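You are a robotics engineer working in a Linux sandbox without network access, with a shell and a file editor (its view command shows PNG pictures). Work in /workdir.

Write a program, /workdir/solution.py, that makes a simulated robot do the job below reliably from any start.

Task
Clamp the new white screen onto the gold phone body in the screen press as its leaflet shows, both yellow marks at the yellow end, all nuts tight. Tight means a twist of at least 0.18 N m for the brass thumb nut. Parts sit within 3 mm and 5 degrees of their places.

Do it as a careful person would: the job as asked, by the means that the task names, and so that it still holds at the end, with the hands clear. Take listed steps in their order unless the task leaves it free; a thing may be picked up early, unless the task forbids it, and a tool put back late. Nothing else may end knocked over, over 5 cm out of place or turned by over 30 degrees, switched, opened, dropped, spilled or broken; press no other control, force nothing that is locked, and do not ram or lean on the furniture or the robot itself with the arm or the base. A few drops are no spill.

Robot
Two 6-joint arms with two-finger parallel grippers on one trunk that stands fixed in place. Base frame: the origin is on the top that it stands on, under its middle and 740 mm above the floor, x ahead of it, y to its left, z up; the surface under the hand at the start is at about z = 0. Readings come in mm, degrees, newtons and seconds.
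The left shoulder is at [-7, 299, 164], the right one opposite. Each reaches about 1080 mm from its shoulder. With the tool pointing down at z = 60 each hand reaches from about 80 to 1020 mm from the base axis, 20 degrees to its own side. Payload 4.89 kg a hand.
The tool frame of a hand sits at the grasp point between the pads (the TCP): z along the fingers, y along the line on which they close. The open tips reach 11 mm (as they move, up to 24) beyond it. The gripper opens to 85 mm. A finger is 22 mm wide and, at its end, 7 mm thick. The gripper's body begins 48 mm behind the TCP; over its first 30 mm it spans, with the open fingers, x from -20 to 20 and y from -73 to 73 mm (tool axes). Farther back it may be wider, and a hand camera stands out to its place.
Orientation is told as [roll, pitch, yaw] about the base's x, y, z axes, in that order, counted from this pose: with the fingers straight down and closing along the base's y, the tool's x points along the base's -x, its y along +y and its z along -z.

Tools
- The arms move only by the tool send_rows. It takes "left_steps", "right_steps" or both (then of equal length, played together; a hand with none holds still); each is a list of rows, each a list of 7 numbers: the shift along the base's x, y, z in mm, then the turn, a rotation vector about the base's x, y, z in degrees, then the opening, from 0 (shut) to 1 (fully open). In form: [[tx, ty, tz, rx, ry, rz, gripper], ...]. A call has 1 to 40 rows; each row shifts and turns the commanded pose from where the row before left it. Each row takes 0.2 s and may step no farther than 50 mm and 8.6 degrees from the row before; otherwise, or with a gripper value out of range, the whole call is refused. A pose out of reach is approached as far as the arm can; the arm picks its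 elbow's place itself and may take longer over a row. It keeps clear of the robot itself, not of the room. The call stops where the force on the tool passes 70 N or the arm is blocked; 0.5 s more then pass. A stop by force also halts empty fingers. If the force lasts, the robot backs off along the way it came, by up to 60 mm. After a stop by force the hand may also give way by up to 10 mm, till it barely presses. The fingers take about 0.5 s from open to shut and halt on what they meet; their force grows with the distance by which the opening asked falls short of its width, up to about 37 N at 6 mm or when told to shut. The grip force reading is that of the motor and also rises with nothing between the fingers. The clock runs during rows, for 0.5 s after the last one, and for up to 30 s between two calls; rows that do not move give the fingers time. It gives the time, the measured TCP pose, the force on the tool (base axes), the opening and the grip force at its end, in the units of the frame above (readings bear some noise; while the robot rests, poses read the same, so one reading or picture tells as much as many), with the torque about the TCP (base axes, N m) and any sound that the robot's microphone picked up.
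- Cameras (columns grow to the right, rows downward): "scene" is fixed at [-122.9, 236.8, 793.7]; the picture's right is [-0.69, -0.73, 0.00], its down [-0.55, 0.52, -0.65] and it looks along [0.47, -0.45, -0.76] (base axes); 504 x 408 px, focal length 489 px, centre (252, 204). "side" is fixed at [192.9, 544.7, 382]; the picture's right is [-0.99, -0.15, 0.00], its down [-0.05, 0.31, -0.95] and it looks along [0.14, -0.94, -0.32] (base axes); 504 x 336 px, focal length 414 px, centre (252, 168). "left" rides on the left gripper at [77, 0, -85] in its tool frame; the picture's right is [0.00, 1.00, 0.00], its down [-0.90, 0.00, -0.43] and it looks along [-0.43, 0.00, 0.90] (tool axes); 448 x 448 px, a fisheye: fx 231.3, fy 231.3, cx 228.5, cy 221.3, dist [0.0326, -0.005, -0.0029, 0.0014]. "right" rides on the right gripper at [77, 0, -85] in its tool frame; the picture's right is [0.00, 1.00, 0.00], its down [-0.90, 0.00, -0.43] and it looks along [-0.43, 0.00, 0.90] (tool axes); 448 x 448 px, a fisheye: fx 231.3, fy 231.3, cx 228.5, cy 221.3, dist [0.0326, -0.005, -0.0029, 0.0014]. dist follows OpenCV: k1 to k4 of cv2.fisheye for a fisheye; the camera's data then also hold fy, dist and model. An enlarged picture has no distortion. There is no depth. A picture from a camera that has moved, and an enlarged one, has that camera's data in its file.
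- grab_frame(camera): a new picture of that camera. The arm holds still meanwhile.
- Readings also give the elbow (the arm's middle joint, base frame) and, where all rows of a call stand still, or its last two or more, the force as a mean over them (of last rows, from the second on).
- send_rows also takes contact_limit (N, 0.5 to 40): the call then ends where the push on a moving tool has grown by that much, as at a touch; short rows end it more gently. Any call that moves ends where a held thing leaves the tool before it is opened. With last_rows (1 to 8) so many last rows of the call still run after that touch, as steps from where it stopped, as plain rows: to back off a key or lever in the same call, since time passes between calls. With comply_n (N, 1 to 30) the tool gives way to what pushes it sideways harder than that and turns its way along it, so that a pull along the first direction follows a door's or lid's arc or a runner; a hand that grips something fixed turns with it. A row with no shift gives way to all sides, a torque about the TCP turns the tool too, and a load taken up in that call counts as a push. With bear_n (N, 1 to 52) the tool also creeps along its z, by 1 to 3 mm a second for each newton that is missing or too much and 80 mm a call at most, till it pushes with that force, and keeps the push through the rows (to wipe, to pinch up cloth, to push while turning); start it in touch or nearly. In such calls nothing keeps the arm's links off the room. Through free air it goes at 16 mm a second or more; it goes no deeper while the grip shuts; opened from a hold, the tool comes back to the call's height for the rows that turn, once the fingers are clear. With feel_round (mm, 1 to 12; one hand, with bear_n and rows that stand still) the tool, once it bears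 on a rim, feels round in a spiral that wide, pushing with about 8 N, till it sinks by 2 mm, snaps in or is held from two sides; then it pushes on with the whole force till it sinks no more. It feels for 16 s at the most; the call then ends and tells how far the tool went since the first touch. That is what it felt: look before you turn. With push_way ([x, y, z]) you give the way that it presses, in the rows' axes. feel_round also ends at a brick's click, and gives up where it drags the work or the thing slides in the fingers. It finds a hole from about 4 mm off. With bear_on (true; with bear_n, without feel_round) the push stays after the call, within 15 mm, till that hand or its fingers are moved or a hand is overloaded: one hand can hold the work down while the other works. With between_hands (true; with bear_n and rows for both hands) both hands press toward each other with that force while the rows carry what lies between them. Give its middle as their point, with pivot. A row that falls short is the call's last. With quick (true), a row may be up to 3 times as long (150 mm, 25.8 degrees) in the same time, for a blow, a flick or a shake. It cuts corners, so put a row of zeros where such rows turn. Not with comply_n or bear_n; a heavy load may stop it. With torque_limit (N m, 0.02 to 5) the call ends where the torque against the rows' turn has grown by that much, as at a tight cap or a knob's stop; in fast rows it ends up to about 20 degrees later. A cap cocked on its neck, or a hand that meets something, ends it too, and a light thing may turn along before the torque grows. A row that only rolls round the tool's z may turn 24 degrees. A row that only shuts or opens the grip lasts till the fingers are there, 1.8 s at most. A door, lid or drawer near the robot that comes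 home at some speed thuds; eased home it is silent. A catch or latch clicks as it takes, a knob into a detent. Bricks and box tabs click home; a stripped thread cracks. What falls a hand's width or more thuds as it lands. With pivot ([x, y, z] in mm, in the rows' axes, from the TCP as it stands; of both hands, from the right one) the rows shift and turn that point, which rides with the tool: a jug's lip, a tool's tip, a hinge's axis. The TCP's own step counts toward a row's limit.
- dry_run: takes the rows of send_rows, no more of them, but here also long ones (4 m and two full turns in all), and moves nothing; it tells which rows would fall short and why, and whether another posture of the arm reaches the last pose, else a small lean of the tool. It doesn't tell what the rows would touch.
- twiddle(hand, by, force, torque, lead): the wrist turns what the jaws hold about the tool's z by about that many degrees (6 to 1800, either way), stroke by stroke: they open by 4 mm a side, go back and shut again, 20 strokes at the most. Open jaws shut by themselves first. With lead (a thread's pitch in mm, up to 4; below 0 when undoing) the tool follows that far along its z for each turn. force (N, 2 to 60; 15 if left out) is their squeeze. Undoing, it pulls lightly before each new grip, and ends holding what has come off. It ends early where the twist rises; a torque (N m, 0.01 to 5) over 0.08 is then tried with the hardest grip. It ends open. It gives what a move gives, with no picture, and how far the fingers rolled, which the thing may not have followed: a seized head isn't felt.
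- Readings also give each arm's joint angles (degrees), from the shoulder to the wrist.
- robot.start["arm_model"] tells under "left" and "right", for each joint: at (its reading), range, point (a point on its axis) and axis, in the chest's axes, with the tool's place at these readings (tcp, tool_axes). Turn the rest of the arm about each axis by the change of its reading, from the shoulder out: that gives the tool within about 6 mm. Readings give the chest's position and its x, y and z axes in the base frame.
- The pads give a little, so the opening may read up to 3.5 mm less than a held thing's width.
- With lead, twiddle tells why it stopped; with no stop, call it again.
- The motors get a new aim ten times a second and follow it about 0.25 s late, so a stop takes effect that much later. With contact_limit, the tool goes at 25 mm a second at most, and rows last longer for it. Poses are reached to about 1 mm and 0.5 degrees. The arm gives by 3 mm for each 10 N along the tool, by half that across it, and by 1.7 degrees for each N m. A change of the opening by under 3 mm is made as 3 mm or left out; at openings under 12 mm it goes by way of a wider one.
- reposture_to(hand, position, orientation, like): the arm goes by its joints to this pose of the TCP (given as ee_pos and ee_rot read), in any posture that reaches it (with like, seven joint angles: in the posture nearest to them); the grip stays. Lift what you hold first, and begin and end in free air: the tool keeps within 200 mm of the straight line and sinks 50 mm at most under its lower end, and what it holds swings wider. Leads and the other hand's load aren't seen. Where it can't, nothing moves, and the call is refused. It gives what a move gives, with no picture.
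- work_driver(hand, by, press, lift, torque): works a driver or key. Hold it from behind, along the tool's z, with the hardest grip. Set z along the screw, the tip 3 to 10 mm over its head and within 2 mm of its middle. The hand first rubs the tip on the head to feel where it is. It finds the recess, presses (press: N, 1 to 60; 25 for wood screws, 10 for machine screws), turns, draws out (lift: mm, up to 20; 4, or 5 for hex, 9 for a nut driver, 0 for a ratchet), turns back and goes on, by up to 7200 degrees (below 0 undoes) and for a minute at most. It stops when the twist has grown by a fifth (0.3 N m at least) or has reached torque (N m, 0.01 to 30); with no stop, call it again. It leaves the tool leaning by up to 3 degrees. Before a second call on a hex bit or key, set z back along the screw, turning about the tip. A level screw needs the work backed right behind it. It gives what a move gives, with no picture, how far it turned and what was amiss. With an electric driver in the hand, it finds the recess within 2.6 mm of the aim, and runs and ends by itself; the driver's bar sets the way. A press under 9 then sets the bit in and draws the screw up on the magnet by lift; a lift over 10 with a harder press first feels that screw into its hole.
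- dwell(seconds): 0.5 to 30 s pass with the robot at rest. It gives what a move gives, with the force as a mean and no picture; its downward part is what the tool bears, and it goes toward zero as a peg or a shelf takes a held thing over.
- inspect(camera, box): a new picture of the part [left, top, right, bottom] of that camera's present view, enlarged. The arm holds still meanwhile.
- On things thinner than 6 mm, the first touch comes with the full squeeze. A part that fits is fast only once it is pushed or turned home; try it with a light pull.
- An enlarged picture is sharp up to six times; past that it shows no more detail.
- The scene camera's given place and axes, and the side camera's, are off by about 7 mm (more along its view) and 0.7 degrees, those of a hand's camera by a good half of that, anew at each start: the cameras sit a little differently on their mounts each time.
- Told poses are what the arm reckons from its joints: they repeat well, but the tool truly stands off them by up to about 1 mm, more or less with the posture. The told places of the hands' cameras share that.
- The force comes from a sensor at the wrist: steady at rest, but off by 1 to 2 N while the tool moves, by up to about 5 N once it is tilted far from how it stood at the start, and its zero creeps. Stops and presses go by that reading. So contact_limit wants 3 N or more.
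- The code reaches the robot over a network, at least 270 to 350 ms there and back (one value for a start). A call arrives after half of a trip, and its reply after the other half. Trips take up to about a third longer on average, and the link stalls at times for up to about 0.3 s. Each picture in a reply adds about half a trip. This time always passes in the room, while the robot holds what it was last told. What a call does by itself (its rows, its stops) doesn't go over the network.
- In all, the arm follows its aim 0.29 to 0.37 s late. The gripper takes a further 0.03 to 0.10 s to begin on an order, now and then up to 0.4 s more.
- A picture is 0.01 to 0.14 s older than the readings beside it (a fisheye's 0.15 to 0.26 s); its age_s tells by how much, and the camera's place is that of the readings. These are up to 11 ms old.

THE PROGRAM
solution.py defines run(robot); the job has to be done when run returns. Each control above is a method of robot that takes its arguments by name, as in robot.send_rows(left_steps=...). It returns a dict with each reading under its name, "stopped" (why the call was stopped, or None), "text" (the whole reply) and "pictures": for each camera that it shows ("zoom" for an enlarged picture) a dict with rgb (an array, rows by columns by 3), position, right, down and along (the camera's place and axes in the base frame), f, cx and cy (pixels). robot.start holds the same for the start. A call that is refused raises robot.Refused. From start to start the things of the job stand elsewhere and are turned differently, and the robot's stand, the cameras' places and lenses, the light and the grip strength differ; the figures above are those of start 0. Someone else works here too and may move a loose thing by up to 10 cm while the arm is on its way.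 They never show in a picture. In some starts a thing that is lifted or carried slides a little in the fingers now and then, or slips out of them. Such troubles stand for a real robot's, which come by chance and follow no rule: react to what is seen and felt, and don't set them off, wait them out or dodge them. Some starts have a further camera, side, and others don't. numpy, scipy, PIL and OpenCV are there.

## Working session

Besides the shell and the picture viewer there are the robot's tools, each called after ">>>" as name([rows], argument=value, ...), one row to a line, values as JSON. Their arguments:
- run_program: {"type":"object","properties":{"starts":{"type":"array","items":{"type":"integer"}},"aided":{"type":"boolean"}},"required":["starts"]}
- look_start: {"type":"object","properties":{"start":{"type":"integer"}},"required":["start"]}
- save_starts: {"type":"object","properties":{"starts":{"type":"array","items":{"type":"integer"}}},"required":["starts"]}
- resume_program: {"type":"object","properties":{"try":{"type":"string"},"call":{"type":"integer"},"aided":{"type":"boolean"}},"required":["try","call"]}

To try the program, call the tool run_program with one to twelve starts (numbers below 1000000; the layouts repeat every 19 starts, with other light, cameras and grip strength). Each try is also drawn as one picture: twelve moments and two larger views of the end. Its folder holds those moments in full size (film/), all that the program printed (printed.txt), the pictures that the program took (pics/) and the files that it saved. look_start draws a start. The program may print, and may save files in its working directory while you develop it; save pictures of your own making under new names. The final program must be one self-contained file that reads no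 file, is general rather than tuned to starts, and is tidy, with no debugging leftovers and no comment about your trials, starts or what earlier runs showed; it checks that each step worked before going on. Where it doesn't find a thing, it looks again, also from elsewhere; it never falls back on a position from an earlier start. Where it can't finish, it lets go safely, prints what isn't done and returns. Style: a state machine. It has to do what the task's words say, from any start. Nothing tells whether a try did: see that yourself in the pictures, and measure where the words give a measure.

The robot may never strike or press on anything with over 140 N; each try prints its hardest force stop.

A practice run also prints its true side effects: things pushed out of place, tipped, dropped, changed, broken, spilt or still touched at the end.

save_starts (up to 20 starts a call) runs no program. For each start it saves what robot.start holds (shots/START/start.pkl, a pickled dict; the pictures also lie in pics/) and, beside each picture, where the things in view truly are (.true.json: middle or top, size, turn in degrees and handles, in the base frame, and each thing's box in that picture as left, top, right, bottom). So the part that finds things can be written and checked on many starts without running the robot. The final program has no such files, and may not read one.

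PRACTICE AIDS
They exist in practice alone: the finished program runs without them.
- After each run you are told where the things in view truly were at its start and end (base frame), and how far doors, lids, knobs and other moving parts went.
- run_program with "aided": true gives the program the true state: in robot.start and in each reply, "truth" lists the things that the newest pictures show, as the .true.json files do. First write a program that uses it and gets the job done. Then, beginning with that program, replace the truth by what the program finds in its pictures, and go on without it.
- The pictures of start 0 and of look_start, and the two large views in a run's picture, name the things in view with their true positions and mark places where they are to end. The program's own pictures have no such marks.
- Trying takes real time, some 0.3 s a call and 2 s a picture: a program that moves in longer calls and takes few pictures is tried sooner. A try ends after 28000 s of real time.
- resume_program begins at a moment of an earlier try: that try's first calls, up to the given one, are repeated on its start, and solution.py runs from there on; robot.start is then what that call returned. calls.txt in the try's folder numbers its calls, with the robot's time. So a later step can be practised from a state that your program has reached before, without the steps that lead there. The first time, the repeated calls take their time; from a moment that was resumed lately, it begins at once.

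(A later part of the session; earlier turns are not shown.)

```bash
cd /workdir && ls && cat mk.sh && wc -l src/* && md5sum /tmp/final_036.py solution.py && diff -r /tmp/src_034 src | head -400
```

```text
__pycache__
main.py
mk.sh
pics
runs
shots
solution.py
src
start0
tools
#!/bin/bash
# mk.sh [experiment.py] : builds solution.py
cd /workdir
cat src/*.py > main.py
if [ -n "$1" ]; then cat main.py tools/rec.py "$1" > solution.py; else python3 tools/strip.py; fi
python3 -m py_compile solution.py && date
   14 src/10_head.py
   57 src/20_geom.py
  174 src/25_things.py
  222 src/30_arm.py
   57 src/40_view.py
  230 src/50_see.py
  168 src/60_plan.py
  578 src/70_job.py
 1500 total
604df4abf0eb254ed4f0b4202451dc94  /tmp/final_036.py
76c301a9d7832a78286329659965c396  solution.py
diff -r /tmp/src_034/20_geom.py src/20_geom.py
46a47,50
> def apart(place, other):
>     return float(np.linalg.norm(place[:2, 3] - other[:2, 3]))
> 
> 
diff -r /tmp/src_034/25_things.py src/25_things.py
71c71
<     tipped: "Kind" = None       # what a quarter turn makes of a thing that has fallen over
---
>     tipped: "Kind" = None       # what tipping makes of a thing that has fallen over
162a163,170
> FLIPPED_BODY = replace(
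>     BODY, paint=[(CASE, (205, 180, 140))], edges=[Edge(CASE, 6.5, None, 1.0)], symmetry=180.0, tipped=BODY)
> 
> BACK = Shape(59.85, 27.8, 7.0)
> FLIPPED_SCREEN = replace(
>     SCREEN, paint=[(BACK, (72, 67, 65))], edges=[Edge(BACK, 3.0, DARK, 0.0)], glossy=None, symmetry=180.0,
>     rests_at=0.0, tipped=SCREEN)
> 
164,165c172,173
< FALLEN = {BUFFER: [LYING_BUFFER], NUT: [LYING_NUT]}
< LEANING = {part: [replace(part, edges=(), tips=1.5)] for part in FALLEN}
---
> FALLEN = {BODY: [FLIPPED_BODY], SCREEN: [FLIPPED_SCREEN], BUFFER: [LYING_BUFFER], NUT: [LYING_NUT]}
> LEANING = {part: [replace(part, edges=(), tips=1.5)] for part in (BUFFER, NUT)}
diff -r /tmp/src_034/30_arm.py src/30_arm.py
38c38
<         self.reply = reply
---
>         self.reply = reply  # dev
41,42c41,42
<         self.force = np.array(reply[self.name + "_ft_force"], float)
<         self.torque = np.array(reply[self.name + "_wrist_torque"], float)
---
>         self.force = np.array(reply[self.name + "_ft_force"], float)  # dev
>         self.torque = np.array(reply[self.name + "_wrist_torque"], float)  # dev
diff -r /tmp/src_034/50_see.py src/50_see.py
6a7
> PROP = 22.0
185c186
<     return found[0] if found else None
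---
>     return max(found, key=lambda match: match[0] - apart(match[1], guess) / 200.0, default=None)
198c199
<     place = flat(*crossing(rays) - [0.0, 0.0, kind.face], yaw_of(guess))
---
>     place = flat(*crossing(rays) - rays[-1][1]) @ guess
209a211,219
> 
> 
> def stances(kind, place):
>     """The frames in which a thing may lie there: flat and, if it is large, propped up on any side."""
>     yield place
>     for angle in () if kind.small else range(0, 360, 45):
>         roll, pitch = PROP * direction(angle)
>         rise = np.abs(np.sin(np.radians([pitch, roll]))) @ kind.shape.half
>         yield flat(*place[:2, 3], rise, yaw_of(place)) @ frame([0.0, 0.0, 0.0, roll, pitch, 0.0])
diff -r /tmp/src_034/60_plan.py src/60_plan.py
6a7
> TOPPLING_TURN = 118.0
44,47d44
< def apart(place, other):
<     return float(np.linalg.norm(place[:2, 3] - other[:2, 3]))
< 
< 
54c51
<     if tilt_of(place) > 3.0 and not kind.small:
---
>     if tilt_of(place) > 3.5 and not kind.small:
58c55
<     return flat(x, y, surface if abs(surface - z) < (10.0 if kind.small else 2.0) else z, yaw_of(place))
---
>     return flat(x, y, surface if abs(surface - z) < (10.0 if kind.small else 3.5) else z, yaw_of(place))
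90c87,89
<     if body[:, 2].min() < 12.0 or not (arm.may_reach(pose) and arm.may_reach(arm.raised(pose, HOVER))):
---
>     if fingers[:, 2].min() < -2.5 or body[:, 2].min() < 12.0:
>         return np.inf
>     if not (arm.may_reach(pose) and arm.may_reach(arm.raised(pose, HOVER))):
98c97
<     return 0.04 * abs(arm.posture(pose)[3]) + 4.0 * crowding + 25.0 * failures
---
>     return 0.04 * abs(arm.posture(pose)[3]) + 80.0 * abs(hand[2, 1]) + 4.0 * crowding + 25.0 * failures
134,136c133,141
< def quarter_turn(kind):
<     """The frame of a fallen thing in that of what it has become once it is tipped."""
<     return frame([0.0, 0.0, kind.tipped.waist, 0.0, -90.0, 0.0]) @ flat(0.0, 0.0, -kind.waist)
---
> def tipping(kind):
>     """The frame in which a fallen thing is let go, in that of what it then becomes.
> 
>     A small thing gets a quarter turn; a flat one is stood on its end and leans over onto its back.
>     """
>     if kind.small:
>         return frame([0.0, 0.0, kind.tipped.waist, 0.0, -90.0, 0.0]) @ flat(0.0, 0.0, -kind.waist)
>     end = kind.shape.half[0]
>     return frame([end, 0.0, 0.0, 0.0, -TOPPLING_TURN, 0.0]) @ flat(end, 0.0, -kind.face)
140c145
<     """Ways in which the arm can take a fallen thing, give it a quarter turn and set it down, best first."""
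---
>     """Ways in which the arm can take a fallen thing, tip it and set it down, best first."""
142,145c147,150
<     takes = [(start, grip_on(kind, 0.0, TIPPING_LEAN), 0.0) for start in turns_of(kind, thing.place)]
<     targets = [place @ flat(0.0, 0.0, yaw=yaw) @ quarter_turn(kind) for place in places for yaw in (-90.0, 90.0)]
<     return sorted((way for way in best_ways(arm, kind, takes, targets, things) if way.cost < 35.0),
<                   key=lambda way: way.cost)
---
>     grip = grip_on(kind, 0.0, TIPPING_LEAN, max(0.0, kind.shape.half[0] - 20.0))
>     takes = [(start, grip, 0.0) for start in turns_of(kind, thing.place)]
>     ways = [way for place in places for way in best_ways(arm, kind, takes, [place @ tipping(kind)], things)]
>     return sorted((way for way in ways if way.cost < 35.0), key=lambda way: way.cost)
159c164
<             place = flat(*shift) @ thing.place
---
>             place = flat(*thing.place[:2, 3] + shift[:2], 0.0, yaw_of(thing.place))
diff -r /tmp/src_034/70_job.py src/70_job.py
119,123c119,124
<         likeness, place, kind = max(((*recognise(views, kind, suspect.place), kind) for kind in kinds),
<                                     key=lambda entry: entry[0])
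<         if not likeness or place[2, 3] < self.floor(place) - 10.0:
<             return None
<         return self.remember(kind, resting(kind, place, self.floor(place)), MEASURED)
---
>         for guess in stances(part, suspect.place):
>             likeness, place, kind = max(((*recognise(views, kind, guess), kind) for kind in kinds),
>                                         key=lambda entry: entry[0])
>             if likeness and (place[2, 3] > self.floor(place) - 10.0 or not part.small):
>                 return self.remember(kind, resting(kind, place, self.floor(place)), MEASURED)
>         return None
213,215c214,219
<         angles = np.arange(-10.0, heading(self.press[:2, 3] - base) + 10.0, 4.0)
<         spots = [flat(*base + radius * direction(angle), 0.0, angle) for radius in (285, 310, 335) for angle in angles]
<         gaps = [min(thing.kind.radius + 35.0, *(other.gap(spot[None, :3, 3]) for other in things)) for spot in spots]
---
>         angles = np.arange(0.2 * thing.kind.radius - 12.0, heading(self.press[:2, 3] - base) + 10.0, 4.0)
>         spots = [flat(*base + radius * direction(angle), 0.0, angle + (90.0 if thing.kind.tipped else 0.0))
>                  for radius in (285, 310, 335) for angle in angles]
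>         grid = np.linspace(-1.0, 1.0, 9)
>         footprint = [(*thing.kind.shape.half * share, 0.0) for share in itertools.product(grid, grid)]
>         gaps = [min(35.0, *(other.gap(moved(spot, footprint)) for other in things)) for spot in spots]
217c221
<             if gaps[index] > max(gaps) - 12.0 and all(apart(spots[index], spot) > 40.0 for spot in chosen):
---
>             if gaps[index] >= min(max(gaps), max(gaps) / 2.0) and all(apart(spots[index], at) > 40.0 for at in chosen):
219c223
<         return chosen[:3]
---
>         return [spot @ flat(0.0, 0.0, yaw=yaw) for spot in chosen[:3] for yaw in (0.0, 180.0)]
252c256
<         goal = pose_of(seen.place @ way.grip)
---
>         goal = pose_of(seen.place @ way.grip) + max(0.0, 0.2 - kind.tips - seen.place[2, 3]) * UP
284c288
<     def set_down(self, target):
---
>     def set_down(self, target, height=CARRY_HEIGHT):
287c291
<         self.arm.travel(goal + 18.0 * UP)
---
>         self.arm.travel(goal + 18.0 * UP, height)
333,335c337,338
<         if kind.tipped:
<             spots = [spot @ flat(0.0, 0.0, yaw=yaw) for spot in spots for yaw in (-90.0, 90.0)]
<         way = way or self.choose(ways_to_move(self.arm, thing, spots, max(LEANS), others))
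---
>         elsewhere = [spot for spot in spots if apart(spot, thing.place) > 25.0] or spots
>         way = way or self.choose(ways_to_move(self.arm, thing, elsewhere, max(LEANS), others))
340,342c343,345
<             self.set_down(way.target)
<             place = way.target if becomes is kind else way.target @ inverse(quarter_turn(kind))
<             self.remember(becomes, place, EXPECTED)
---
>             tips = becomes is not kind
>             self.set_down(way.target, CARRY_HEIGHT + tips * 1.4 * kind.radius)
>             self.remember(becomes, way.target @ inverse(tipping(kind)) if tips else way.target, EXPECTED)
```

```bash
cd /workdir && cat src/10_head.py src/20_geom.py src/25_things.py src/30_arm.py
```

```text
"""Clamps the screen onto the phone body in the screen press.

The leaflet's order is: body, screen, pressure plate, four buffers, four thumb nuts.
Lengths are in mm, angles in degrees, forces in N. A pose is the vector
[x, y, z, roll, pitch, yaw]; a frame is a 4 x 4 matrix.
"""
import itertools
from dataclasses import dataclass, replace

import cv2
import numpy as np
from scipy.optimize import least_squares
from scipy.spatial.transform import Rotation


# ---------------------------------------------------------------- geometry

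UP = np.array([0.0, 0.0, 1.0, 0.0, 0.0, 0.0])


class Trouble(Exception):
    """A step did not work out."""


def wrap(angle):
    return (angle + 180.0) % 360.0 - 180.0


def heading(vector):
    return float(np.degrees(np.arctan2(vector[1], vector[0])))


def direction(angle):
    return np.array([np.cos(np.radians(angle)), np.sin(np.radians(angle))])


def frame(pose):
    matrix = np.eye(4)
    matrix[:3, :3] = Rotation.from_euler("xyz", pose[3:], degrees=True).as_matrix()
    matrix[:3, 3] = pose[:3]
    return matrix


def pose_of(matrix):
    angles = Rotation.from_matrix(matrix[:3, :3]).as_euler("xyz", degrees=True)
    return np.r_[matrix[:3, 3], angles]


def flat(x, y, z=0.0, yaw=0.0):
    return frame([x, y, z, 0.0, 0.0, yaw])


def yaw_of(matrix):
    return heading(matrix[:2, 0])


def tilt_of(matrix):
    return float(np.degrees(np.arccos(np.clip(matrix[2, 2], -1.0, 1.0))))


def apart(place, other):
    return float(np.linalg.norm(place[:2, 3] - other[:2, 3]))


def moved(matrix, points):
    return np.asarray(points, float) @ matrix[:3, :3].T + matrix[:3, 3]


def inverse(matrix):
    return np.linalg.inv(matrix)



# ---------------------------------------------------------------- the things of the job

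class Shape:
    """A level rectangle with rounded corners; a disc if the rounding is as large as it can be."""

    def __init__(self, half_x, half_y, rounding=0.0, x=0.0, y=0.0):
        self.half = np.array([half_x, half_y])
        self.rounding = rounding
        self.middle = np.array([x, y])

    def distance(self, points):
        """Distance from the outline, below 0 inside."""
        over = np.abs(points[..., :2] - self.middle) - self.half + self.rounding
        return np.linalg.norm(np.maximum(over, 0.0), axis=-1) + np.minimum(over.max(-1), 0.0) - self.rounding

    def outline(self):
        """Points on the straight sides (of a disc: all round) and the outward normals there."""
        if self.rounding >= self.half.max():
            normals = direction(np.linspace(0.0, 360.0, 24 if self.rounding < 6.0 else 60, endpoint=False)).T
            return self.middle + self.rounding * normals, normals
        points, normals = [], []
        for axis, sign in itertools.product((0, 1), (-1.0, 1.0)):
            normal, along = sign * np.eye(2)[axis], np.eye(2)[1 - axis]
            span = self.half[1 - axis] - self.rounding - 1.2
            for offset in np.linspace(-span, span, int(0.8 * span) + 2):
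                points.append(self.middle + self.half[axis] * normal + offset * along)
                normals.append(normal)
        return np.array(points), np.array(normals)


def disc(radius, x=0.0, y=0.0):
    return Shape(radius, radius, radius, x, y)


class Edge:
    """An outline at height z, inside which the picture has more of the tone than outside (None: another colour).

    With a foot, the outline is that of a block of one colour: where the camera
    sees the block's wall, the edge in the picture lies at the height of the foot.
    """

    def __init__(self, shape, z, tone, foot=None):
        points, normals = shape.outline()
        self.points = np.c_[points, np.full(len(points), z)]
        self.normals = np.c_[normals, np.zeros(len(points))]
        self.tone = tone
        self.foot = z if foot is None else foot


@dataclass(eq=False)
class Kind:
    """What a thing looks like and how it is held. Its frame lies in its underside, x toward the yellow end."""

    name: str
    shape: Shape
    face: float                 # height of what the camera sees
    paint: tuple = ()           # outlines and their colours
    edges: tuple = ()
    glossy: Shape = None        # where the colour depends on the light
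    symmetry: float = 360.0     # the least turn after which it looks the same; 0 if it is round
    rests_at: float = 0.0       # height at which it is laid out
    blocks: tuple = ()          # outlines and heights of what stands in a hand's way
    width: float = 0.0          # what the fingers hold
    waist: float = 0.0          # height of the middle of that
    tips: float = 2.5           # how high the fingertips stay
    holds: tuple = (0.0,)       # how far off its middle it may be held
    grip_turn: float = 15.0     # the turn from one way of holding it to the next
    upright: "Kind" = None      # the part that this is another stance of
    tipped: "Kind" = None       # what tipping makes of a thing that has fallen over

    def __post_init__(self):
        self.blocks = self.blocks or [(self.shape, self.face + 1.0)]
        self.width = self.width or 2.0 * self.shape.half[1]
        self.radius = float(np.linalg.norm(self.shape.half - self.shape.rounding) + self.shape.rounding)
        self.small = self.radius < 20.0
        self.upright = self.upright or self

    def corners(self, margin=0.0):
        x, y = self.shape.half + margin
        return np.array([[sx * x, sy * y, self.face] for sx in (-1, 1) for sy in (-1, 1)])


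LIGHT, DARK = (0.33, 0.33, 0.33), (-0.33, -0.33, -0.33)
YELLOW, RED, GREEN = (0.3, 0.7, -1.0), (1.0, -0.5, -0.5), (-1.0, 1.0, 0.0)
NOT_WARM, NOT_RED = (-1.0, 0.0, 1.0), (-1.0, 0.5, 0.5)
MAT_RGB, PLATE_RGB, MARK_RGB, HOLE_RGB = (105, 120, 135), (165, 65, 62), (220, 182, 60), (35, 35, 38)
ORANGE_RGB, BRASS_RGB = (205, 105, 58), (180, 140, 62)

BED_TOP = 14.0
RIB_TOP = 17.0
PLATE_TOP = 32.4
STUD_TOP = 57.0
THREAD_PITCH = 1.0
STUDS = np.array([[50.0, 46.0], [-50.0, -46.0], [50.0, -46.0], [-50.0, 46.0]])

BED, LABEL = Shape(85.0, 64.5, 5.0), Shape(7.0, 30.0, 0.3, x=76.55)
RIBS = [Shape(2.45, 14.9, 0.8, x=x) for x in (-64.1, 64.1)] + [Shape(14.9, 2.45, 0.8, y=y) for y in (-32.1, 32.1)]
PRESS = Kind(
    "screen press", BED, BED_TOP,
    paint=[(BED, (135, 135, 142)), (LABEL, (200, 168, 58)), *((rib, (60, 58, 58)) for rib in RIBS)],
    edges=[Edge(LABEL, BED_TOP + 0.2, YELLOW), *(Edge(rib, RIB_TOP - 0.7, DARK, BED_TOP + 0.7) for rib in RIBS)],
    blocks=[(BED, BED_TOP), (Shape(12.0, 87.0), 6.0), *((rib, RIB_TOP) for rib in RIBS),
            *((disc(6.0, *stud), STUD_TOP) for stud in STUDS)])

MARK = Shape(4.7, 13.8, 0.5, x=52.55)
CASE, INSIDE = Shape(61.0, 29.0, 8.0), Shape(58.3, 26.25, 4.0)
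BATTERY, STRIP = Shape(31.7, 22.2, 0.5, x=-11.35), Shape(3.6, 16.75, 0.3, x=-51.45)
BODY = Kind(
    "gold phone body", CASE, 6.8,
    paint=[(CASE, (225, 200, 160)), (INSIDE, (90, 88, 92)), (Shape(14.0, 25.0, x=38.0), (120, 118, 115)),
           (BATTERY, (64, 62, 60)), (STRIP, (75, 120, 85)), (MARK, MARK_RGB)],
    edges=[Edge(INSIDE, 6.8, DARK), Edge(BATTERY, 6.8, DARK), Edge(STRIP, 6.8, GREEN), Edge(MARK, 6.8, YELLOW)],
    blocks=[(CASE, 7.1)], tips=1.8, holds=(-28.5, 28.5), grip_turn=180.0)

GLASS, DISPLAY = Shape(59.4, 27.35, 7.0), Shape(44.25, 24.35)
SCREEN = Kind(
    "new white screen", GLASS, 3.0,
    paint=[(GLASS, (235, 232, 225)), (DISPLAY, (70, 70, 72)), (MARK, MARK_RGB)],
    edges=[Edge(GLASS, 3.0, LIGHT), Edge(DISPLAY, 3.0, DARK), Edge(MARK, 3.0, YELLOW)],
    glossy=DISPLAY, rests_at=13.0, tips=-1.3, holds=(0.0, -27.0, 27.0), grip_turn=180.0)

FOOT = Shape(55.0, 20.0)
REST = Kind("screen rest", FOOT, 13.0, blocks=[(FOOT, 3.0), *((Shape(5.0, 17.0, x=x), 13.0) for x in (-40.0, 40.0))])

SHEET, KNOB, HOLES = Shape(63.9, 57.9), disc(14.0), [disc(3.88, *stud) for stud in STUDS]
PLATE = Kind(
    "red pressure plate", SHEET, 9.0,
    paint=[(SHEET, PLATE_RGB), (KNOB, (85, 62, 60)), *((hole, HOLE_RGB) for hole in HOLES)],
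    edges=[Edge(SHEET, 9.0, RED), *(Edge(hole, 9.0, NOT_RED) for hole in HOLES)],
    symmetry=180.0, blocks=[(SHEET, 9.0), (KNOB, 33.0)], width=28.0, tips=12.0)

BUFFER = Kind(
    "orange buffer", disc(8.0), 16.0,
    paint=[(disc(8.0), ORANGE_RGB), (disc(3.5), (70, 42, 35))],
    edges=[Edge(disc(8.0), 16.0, None), Edge(disc(3.5), 16.0, NOT_WARM)],
    symmetry=0.0, waist=8.0, holds=(0.0, -4.5, 4.5))

LYING_BUFFER = Kind(
    "orange buffer", Shape(8.0, 8.0), 9.0,
    paint=[(Shape(8.0, 8.0), (140, 70, 42)), (Shape(8.0, 5.5), ORANGE_RGB)],
    symmetry=180.0, blocks=[(Shape(8.0, 8.0), 16.0)], waist=8.0, tips=1.0, holds=BUFFER.holds, grip_turn=90.0,
    upright=BUFFER, tipped=BUFFER)

WHEEL, BORE = disc(12.75), disc(3.27)
NUT = Kind(
    "brass thumb nut", disc(12.5), 14.0,
    paint=[(WHEEL, BRASS_RGB), (BORE, HOLE_RGB)],
    edges=[Edge(WHEEL, 13.8, None), Edge(BORE, 13.8, NOT_WARM)],
    symmetry=0.0, waist=9.0)

LYING_NUT = Kind(
    "brass thumb nut", Shape(7.0, 12.5, x=-2.0), 14.0,
    paint=[(Shape(5.0, 12.5), (110, 85, 42)), (Shape(5.0, 8.0), BRASS_RGB), (Shape(2.0, 7.0, x=-7.0), (140, 108, 50))],
    blocks=[(Shape(7.0, 12.5, x=-2.0), 25.0)], waist=12.5, grip_turn=180.0, upright=NUT, tipped=NUT)

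FLIPPED_NUT = Kind(
    "brass thumb nut", disc(12.5), 10.0, paint=NUT.paint,
    edges=[Edge(WHEEL, 9.8, None), Edge(BORE, 13.8, NOT_WARM)],
    symmetry=0.0, blocks=NUT.blocks, waist=5.0, tips=1.0, upright=NUT, tipped=LYING_NUT)

FLIPPED_BODY = replace(
    BODY, paint=[(CASE, (205, 180, 140))], edges=[Edge(CASE, 6.5, None, 1.0)], symmetry=180.0, tipped=BODY)

BACK = Shape(59.85, 27.8, 7.0)
FLIPPED_SCREEN = replace(
    SCREEN, paint=[(BACK, (72, 67, 65))], edges=[Edge(BACK, 3.0, DARK, 0.0)], glossy=None, symmetry=180.0,
    rests_at=0.0, tipped=SCREEN)

PARTS = (BODY, SCREEN, PLATE, BUFFER, NUT)
FALLEN = {BODY: [FLIPPED_BODY], SCREEN: [FLIPPED_SCREEN], BUFFER: [LYING_BUFFER], NUT: [LYING_NUT]}
LEANING = {part: [replace(part, edges=(), tips=1.5)] for part in (BUFFER, NUT)}


# ---------------------------------------------------------------- arms

FULL_OPENING = 85.0
WRIST_LENGTH = 242.0
WRIST_OFFSET = 134.0
WRIST_LINK = 100.0
SHOULDER_HEIGHT = 164.0
ARM_REACH = 805.0
NEAREST_WRIST = 252.0
NEAREST_HAND = (26.0, 46.0), (113.0, 137.0)     # heights, and how near to its own column the hand may be there
ROOM_AHEAD = (100.0, 260.0), (430.0, 575.0)     # heights, and how far ahead the wrist may be there
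COLUMN_ROOM = 160.0
ROLL_LIMIT = 168.0
RING = 350.0
CARRY_HEIGHT = 115.0
ABOVE_ALL = 310.0


class Arm:
    """One arm with its gripper and hand camera. Poses are those of the TCP."""

    def __init__(self, robot, name):
        self.robot = robot
        self.name = name
        self.side = 1.0 if name == "right" else -1.0
        self.base = np.array(robot.start["arm_model"][name]["point"][0][:2], float)
        self.read(robot.start)
        self.lens = robot.start["pictures"][name]
        told = np.array([self.lens[key] for key in ("right", "down", "along", "position")], float).T
        self.told_mount = inverse(frame(self.pose)) @ np.r_[told, [[0.0, 0.0, 0.0, 1.0]]]
        self.mount_error = np.zeros(6)
        self.aim = self.pose.copy()
        self.opening = FULL_OPENING
        self.failed_grips = []

    def read(self, reply):
        self.reply = reply  # dev
        self.stopped = reply["stopped"]
        self.pose = self.unwound(np.r_[reply[self.name + "_ee_pos"], reply[self.name + "_ee_rot"]])
        self.force = np.array(reply[self.name + "_ft_force"], float)  # dev
        self.torque = np.array(reply[self.name + "_wrist_torque"], float)  # dev
        self.width = float(reply[self.name + "_width"])

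    def wrist(self, pose):
        return moved(frame(pose), [0.0, 0.0, WRIST_LENGTH])

    def posture(self, pose):
        """Heading of the arm, the wrist's radius, the arm's stretch and the last joint's angle."""
        wrist = self.wrist(pose)
        radius = np.linalg.norm(wrist[:2] - self.base)
        swing = heading(wrist[:2] - self.base)
        swing -= self.side * np.degrees(np.arcsin(min(1.0, WRIST_OFFSET / max(radius, 1.0))))
        axes = frame(pose)[:3, :3]
        across = np.r_[direction(swing + 90.0), 0.0]
        link = np.cross(across, axes[:, 2])
        link /= np.linalg.norm(link)
        inner = wrist - WRIST_LINK * link - np.r_[self.base, SHOULDER_HEIGHT]
        stretch = np.hypot(inner[:2] @ direction(swing), inner[2])
        roll = np.degrees(np.arctan2(np.cross(link, axes[:, 0]) @ axes[:, 2], link @ axes[:, 0]))
        return swing, radius, stretch, roll

    def unwound(self, pose):
        """The same pose, with the yaw that the last joint can turn to."""
        swing, _, _, roll = self.posture(pose)
        pose = np.array(pose, float)
        pose[5] = swing + roll + wrap(pose[5] - swing - roll)
        return pose

    def may_reach(self, pose):
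        swing, radius, stretch, roll = self.posture(pose)
        wrist = self.wrist(pose)
        return (radius > NEAREST_WRIST and stretch < ARM_REACH and abs(roll) < ROLL_LIMIT and abs(swing) < 168.0
                and np.linalg.norm(pose[:2] - self.base) > np.interp(pose[2], *NEAREST_HAND)
                and wrist[0] < np.interp(wrist[2], *ROOM_AHEAD))

    def outward(self, pose):
        """The level way along the pads that leads away from the arm's own column."""
        way = direction(pose[5])
        return np.r_[way * np.sign(way @ (pose[:2] - self.base)), np.zeros(4)]

    def raised(self, pose, height):
        """The pose so much higher; close to the arm's own column, also farther from that."""
        lack = COLUMN_ROOM - np.linalg.norm(pose[:2] - self.base)
        return pose + height * UP + np.clip(lack, 0.0, 1.3 * height) * self.outward(pose)

    def route(self, start, goal, height):
        """Waypoints up to the height, over to the goal and down; long ways lead round a ring near the column."""
        start, goal = self.unwound(start), self.unwound(goal)
        first, last = (self.raised(pose, max(0.0, height - pose[2])) for pose in (start, goal))
        ends = [self.wrist(pose)[:2] - self.base for pose in (first, last)]
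        angles = [heading(end) for end in ends]
        radii = [np.linalg.norm(end) for end in ends]
        if height < ABOVE_ALL:
            radii = np.minimum(radii, RING)
        count = int(abs(angles[1] - angles[0]) // 15.0) + 1
        points = [first]
        for share in np.arange(count + 1) / count if count > 1 else []:
            pose = first + share * (last - first)
            radius = radii[0] + share * (radii[1] - radii[0])
            wrist = self.base + radius * direction(angles[0] + share * (angles[1] - angles[0]))
            pose[:2] += wrist - self.wrist(pose)[:2]
            points.append(pose)
        return points + [last, goal]

    def rows(self, points, step, turn):
        rows, before = [], self.aim
        for point in points:
            point = self.unwound(point)
            span = point - before
            count = int(np.ceil(max(np.linalg.norm(span[:3]) / step, np.linalg.norm(span[3:]) / turn) - 1e-6))
            poses = [before + span * k / count for k in range(count + 1)] if count else []
            for a, b in zip(poses, poses[1:]):
                spin = Rotation.from_matrix(frame(b)[:3, :3] @ frame(a)[:3, :3].T).as_rotvec(degrees=True)
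                rows.append([*map(float, b[:3] - a[:3]), *map(float, spin), self.opening / FULL_OPENING])
            before = point
        return rows

    def still(self, count):
        return [[0.0] * 6 + [self.opening / FULL_OPENING]] * count

    def can_follow(self, points):
        rows = self.rows(points, 2000.0, 60.0)
        try:
            return not rows or "fall short" not in self.robot.dry_run(**{self.name + "_steps": rows})["text"]
        except self.robot.Refused:
            return False

    def send(self, rows, **options):
        self.read(self.robot.send_rows(**{self.name + "_steps": rows}, **options))

    def follow(self, points, step=35.0, **options):
        """Moves through the points; tells whether the last one was reached without a stop."""
        rows = self.rows(points, step, 8.0) + self.still(1)
        for first in range(0, len(rows), 40):
            self.send(rows[first:first + 40], **options)
            if self.stopped:
                break
        goal = self.unwound(points[-1])
        miss = np.inf if self.stopped else np.abs(self.pose - goal).max()
        self.aim = goal if miss < 2.0 else self.pose.copy()
        return miss < 6.0

    def go(self, points, step=35.0):
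        if not self.follow(points, step):
            raise Trouble(f"the {self.name} arm did not arrive ({self.stopped})")

    def travel(self, goal, height=CARRY_HEIGHT):
        self.go(self.route(self.aim, goal, height))

    def approach(self, goal):
        """Travels to a pose, ready to stop at a touch on the way down to it."""
        self.go(self.route(self.aim, goal, CARRY_HEIGHT)[:-1])
        if not self.follow([goal], 5.0, contact_limit=7.0):
            raise Trouble("the hand met something on its way down")

    def settle(self, goal, lever=0.0):
        """Goes to a pose more closely than one move does. `lever` is the size of what the hand holds."""
        goal = self.unwound(goal)
        self.go([goal], step=10.0)
        bias = np.zeros(6)
        for attempt in range(10):
            miss = goal - self.pose
            off = np.linalg.norm(np.r_[miss[:2], 0.7 * miss[2], lever * np.radians(miss[5])])
            if off < 0.3 + 0.03 * attempt:
                break
            bias += 0.6 * miss * [1.0, 1.0, 1.0, 0.0, 0.0, 1.0]
            self.go([goal + bias + np.r_[0.0, 0.0, 0.0, 0.15 * direction(137.0 * attempt), 0.0]])
        self.aim -= bias

    def lower(self, depth, limit=5.0, step=1.0):
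        """Goes straight down until it touches something; tells whether it did."""
        self.follow([self.aim - depth * UP], step, contact_limit=limit)
        return bool(self.stopped)

    def work(self, tool, **options):
        """Calls a control that moves the arm in its own way."""
        self.read(tool(**options))
        self.aim = self.pose.copy()

    def lift(self, height):
        self.go([self.raised(self.aim, height)], step=12.0)

    def move_fingers(self, *openings):
        rows = []
        for opening in openings:
            self.opening = min(opening, FULL_OPENING)
            rows += self.still(1)
        self.send(rows + self.still(2))

    def shut_on(self, width):
        self.move_fingers(width + 5.5, width + 1.5, max(width - 9.0, 11.0))

    def release(self):
        self.move_fingers(self.width + 3.3, self.width + 6.7, self.width + 10.0)

    def grips(self):
        """Tells whether something keeps the fingers from closing as far as they were told to."""
        return self.width > self.opening + 1.5

    def mount(self):
        return self.told_mount @ frame(self.mount_error)

    def view(self):
        return View(self.robot.grab_frame(camera=self.name)["pictures"][self.name], self)

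    def zoom(self, points):
        """An enlarged picture that holds these points."""
        pixels = project(self.lens, moved(inverse(frame(self.pose) @ self.mount()), points))
        size = self.lens["rgb"].shape[0]
        low, high = np.clip(pixels.min(0), 0, size), np.clip(pixels.max(0), 0, size)
        side = int(np.clip((high - low).max(), size / 6.0, 0.75 * size))
        left, top = (int(v) for v in np.clip((low + high - side) / 2.0, 0, size - side))
        reply = self.robot.inspect(camera=self.name, box=[left, top, left + side, top + side])
        return View(reply["pictures"]["zoom"], self)


def tip_depth(opening):
    """How far the fingertips reach beyond the TCP."""
    return float(np.interp(opening, [0.0, 16.0, 25.0, 40.0, 55.0, 70.0, 85.0],
                           [23.9, 24.2, 23.9, 22.7, 19.9, 16.2, 11.3]))
```

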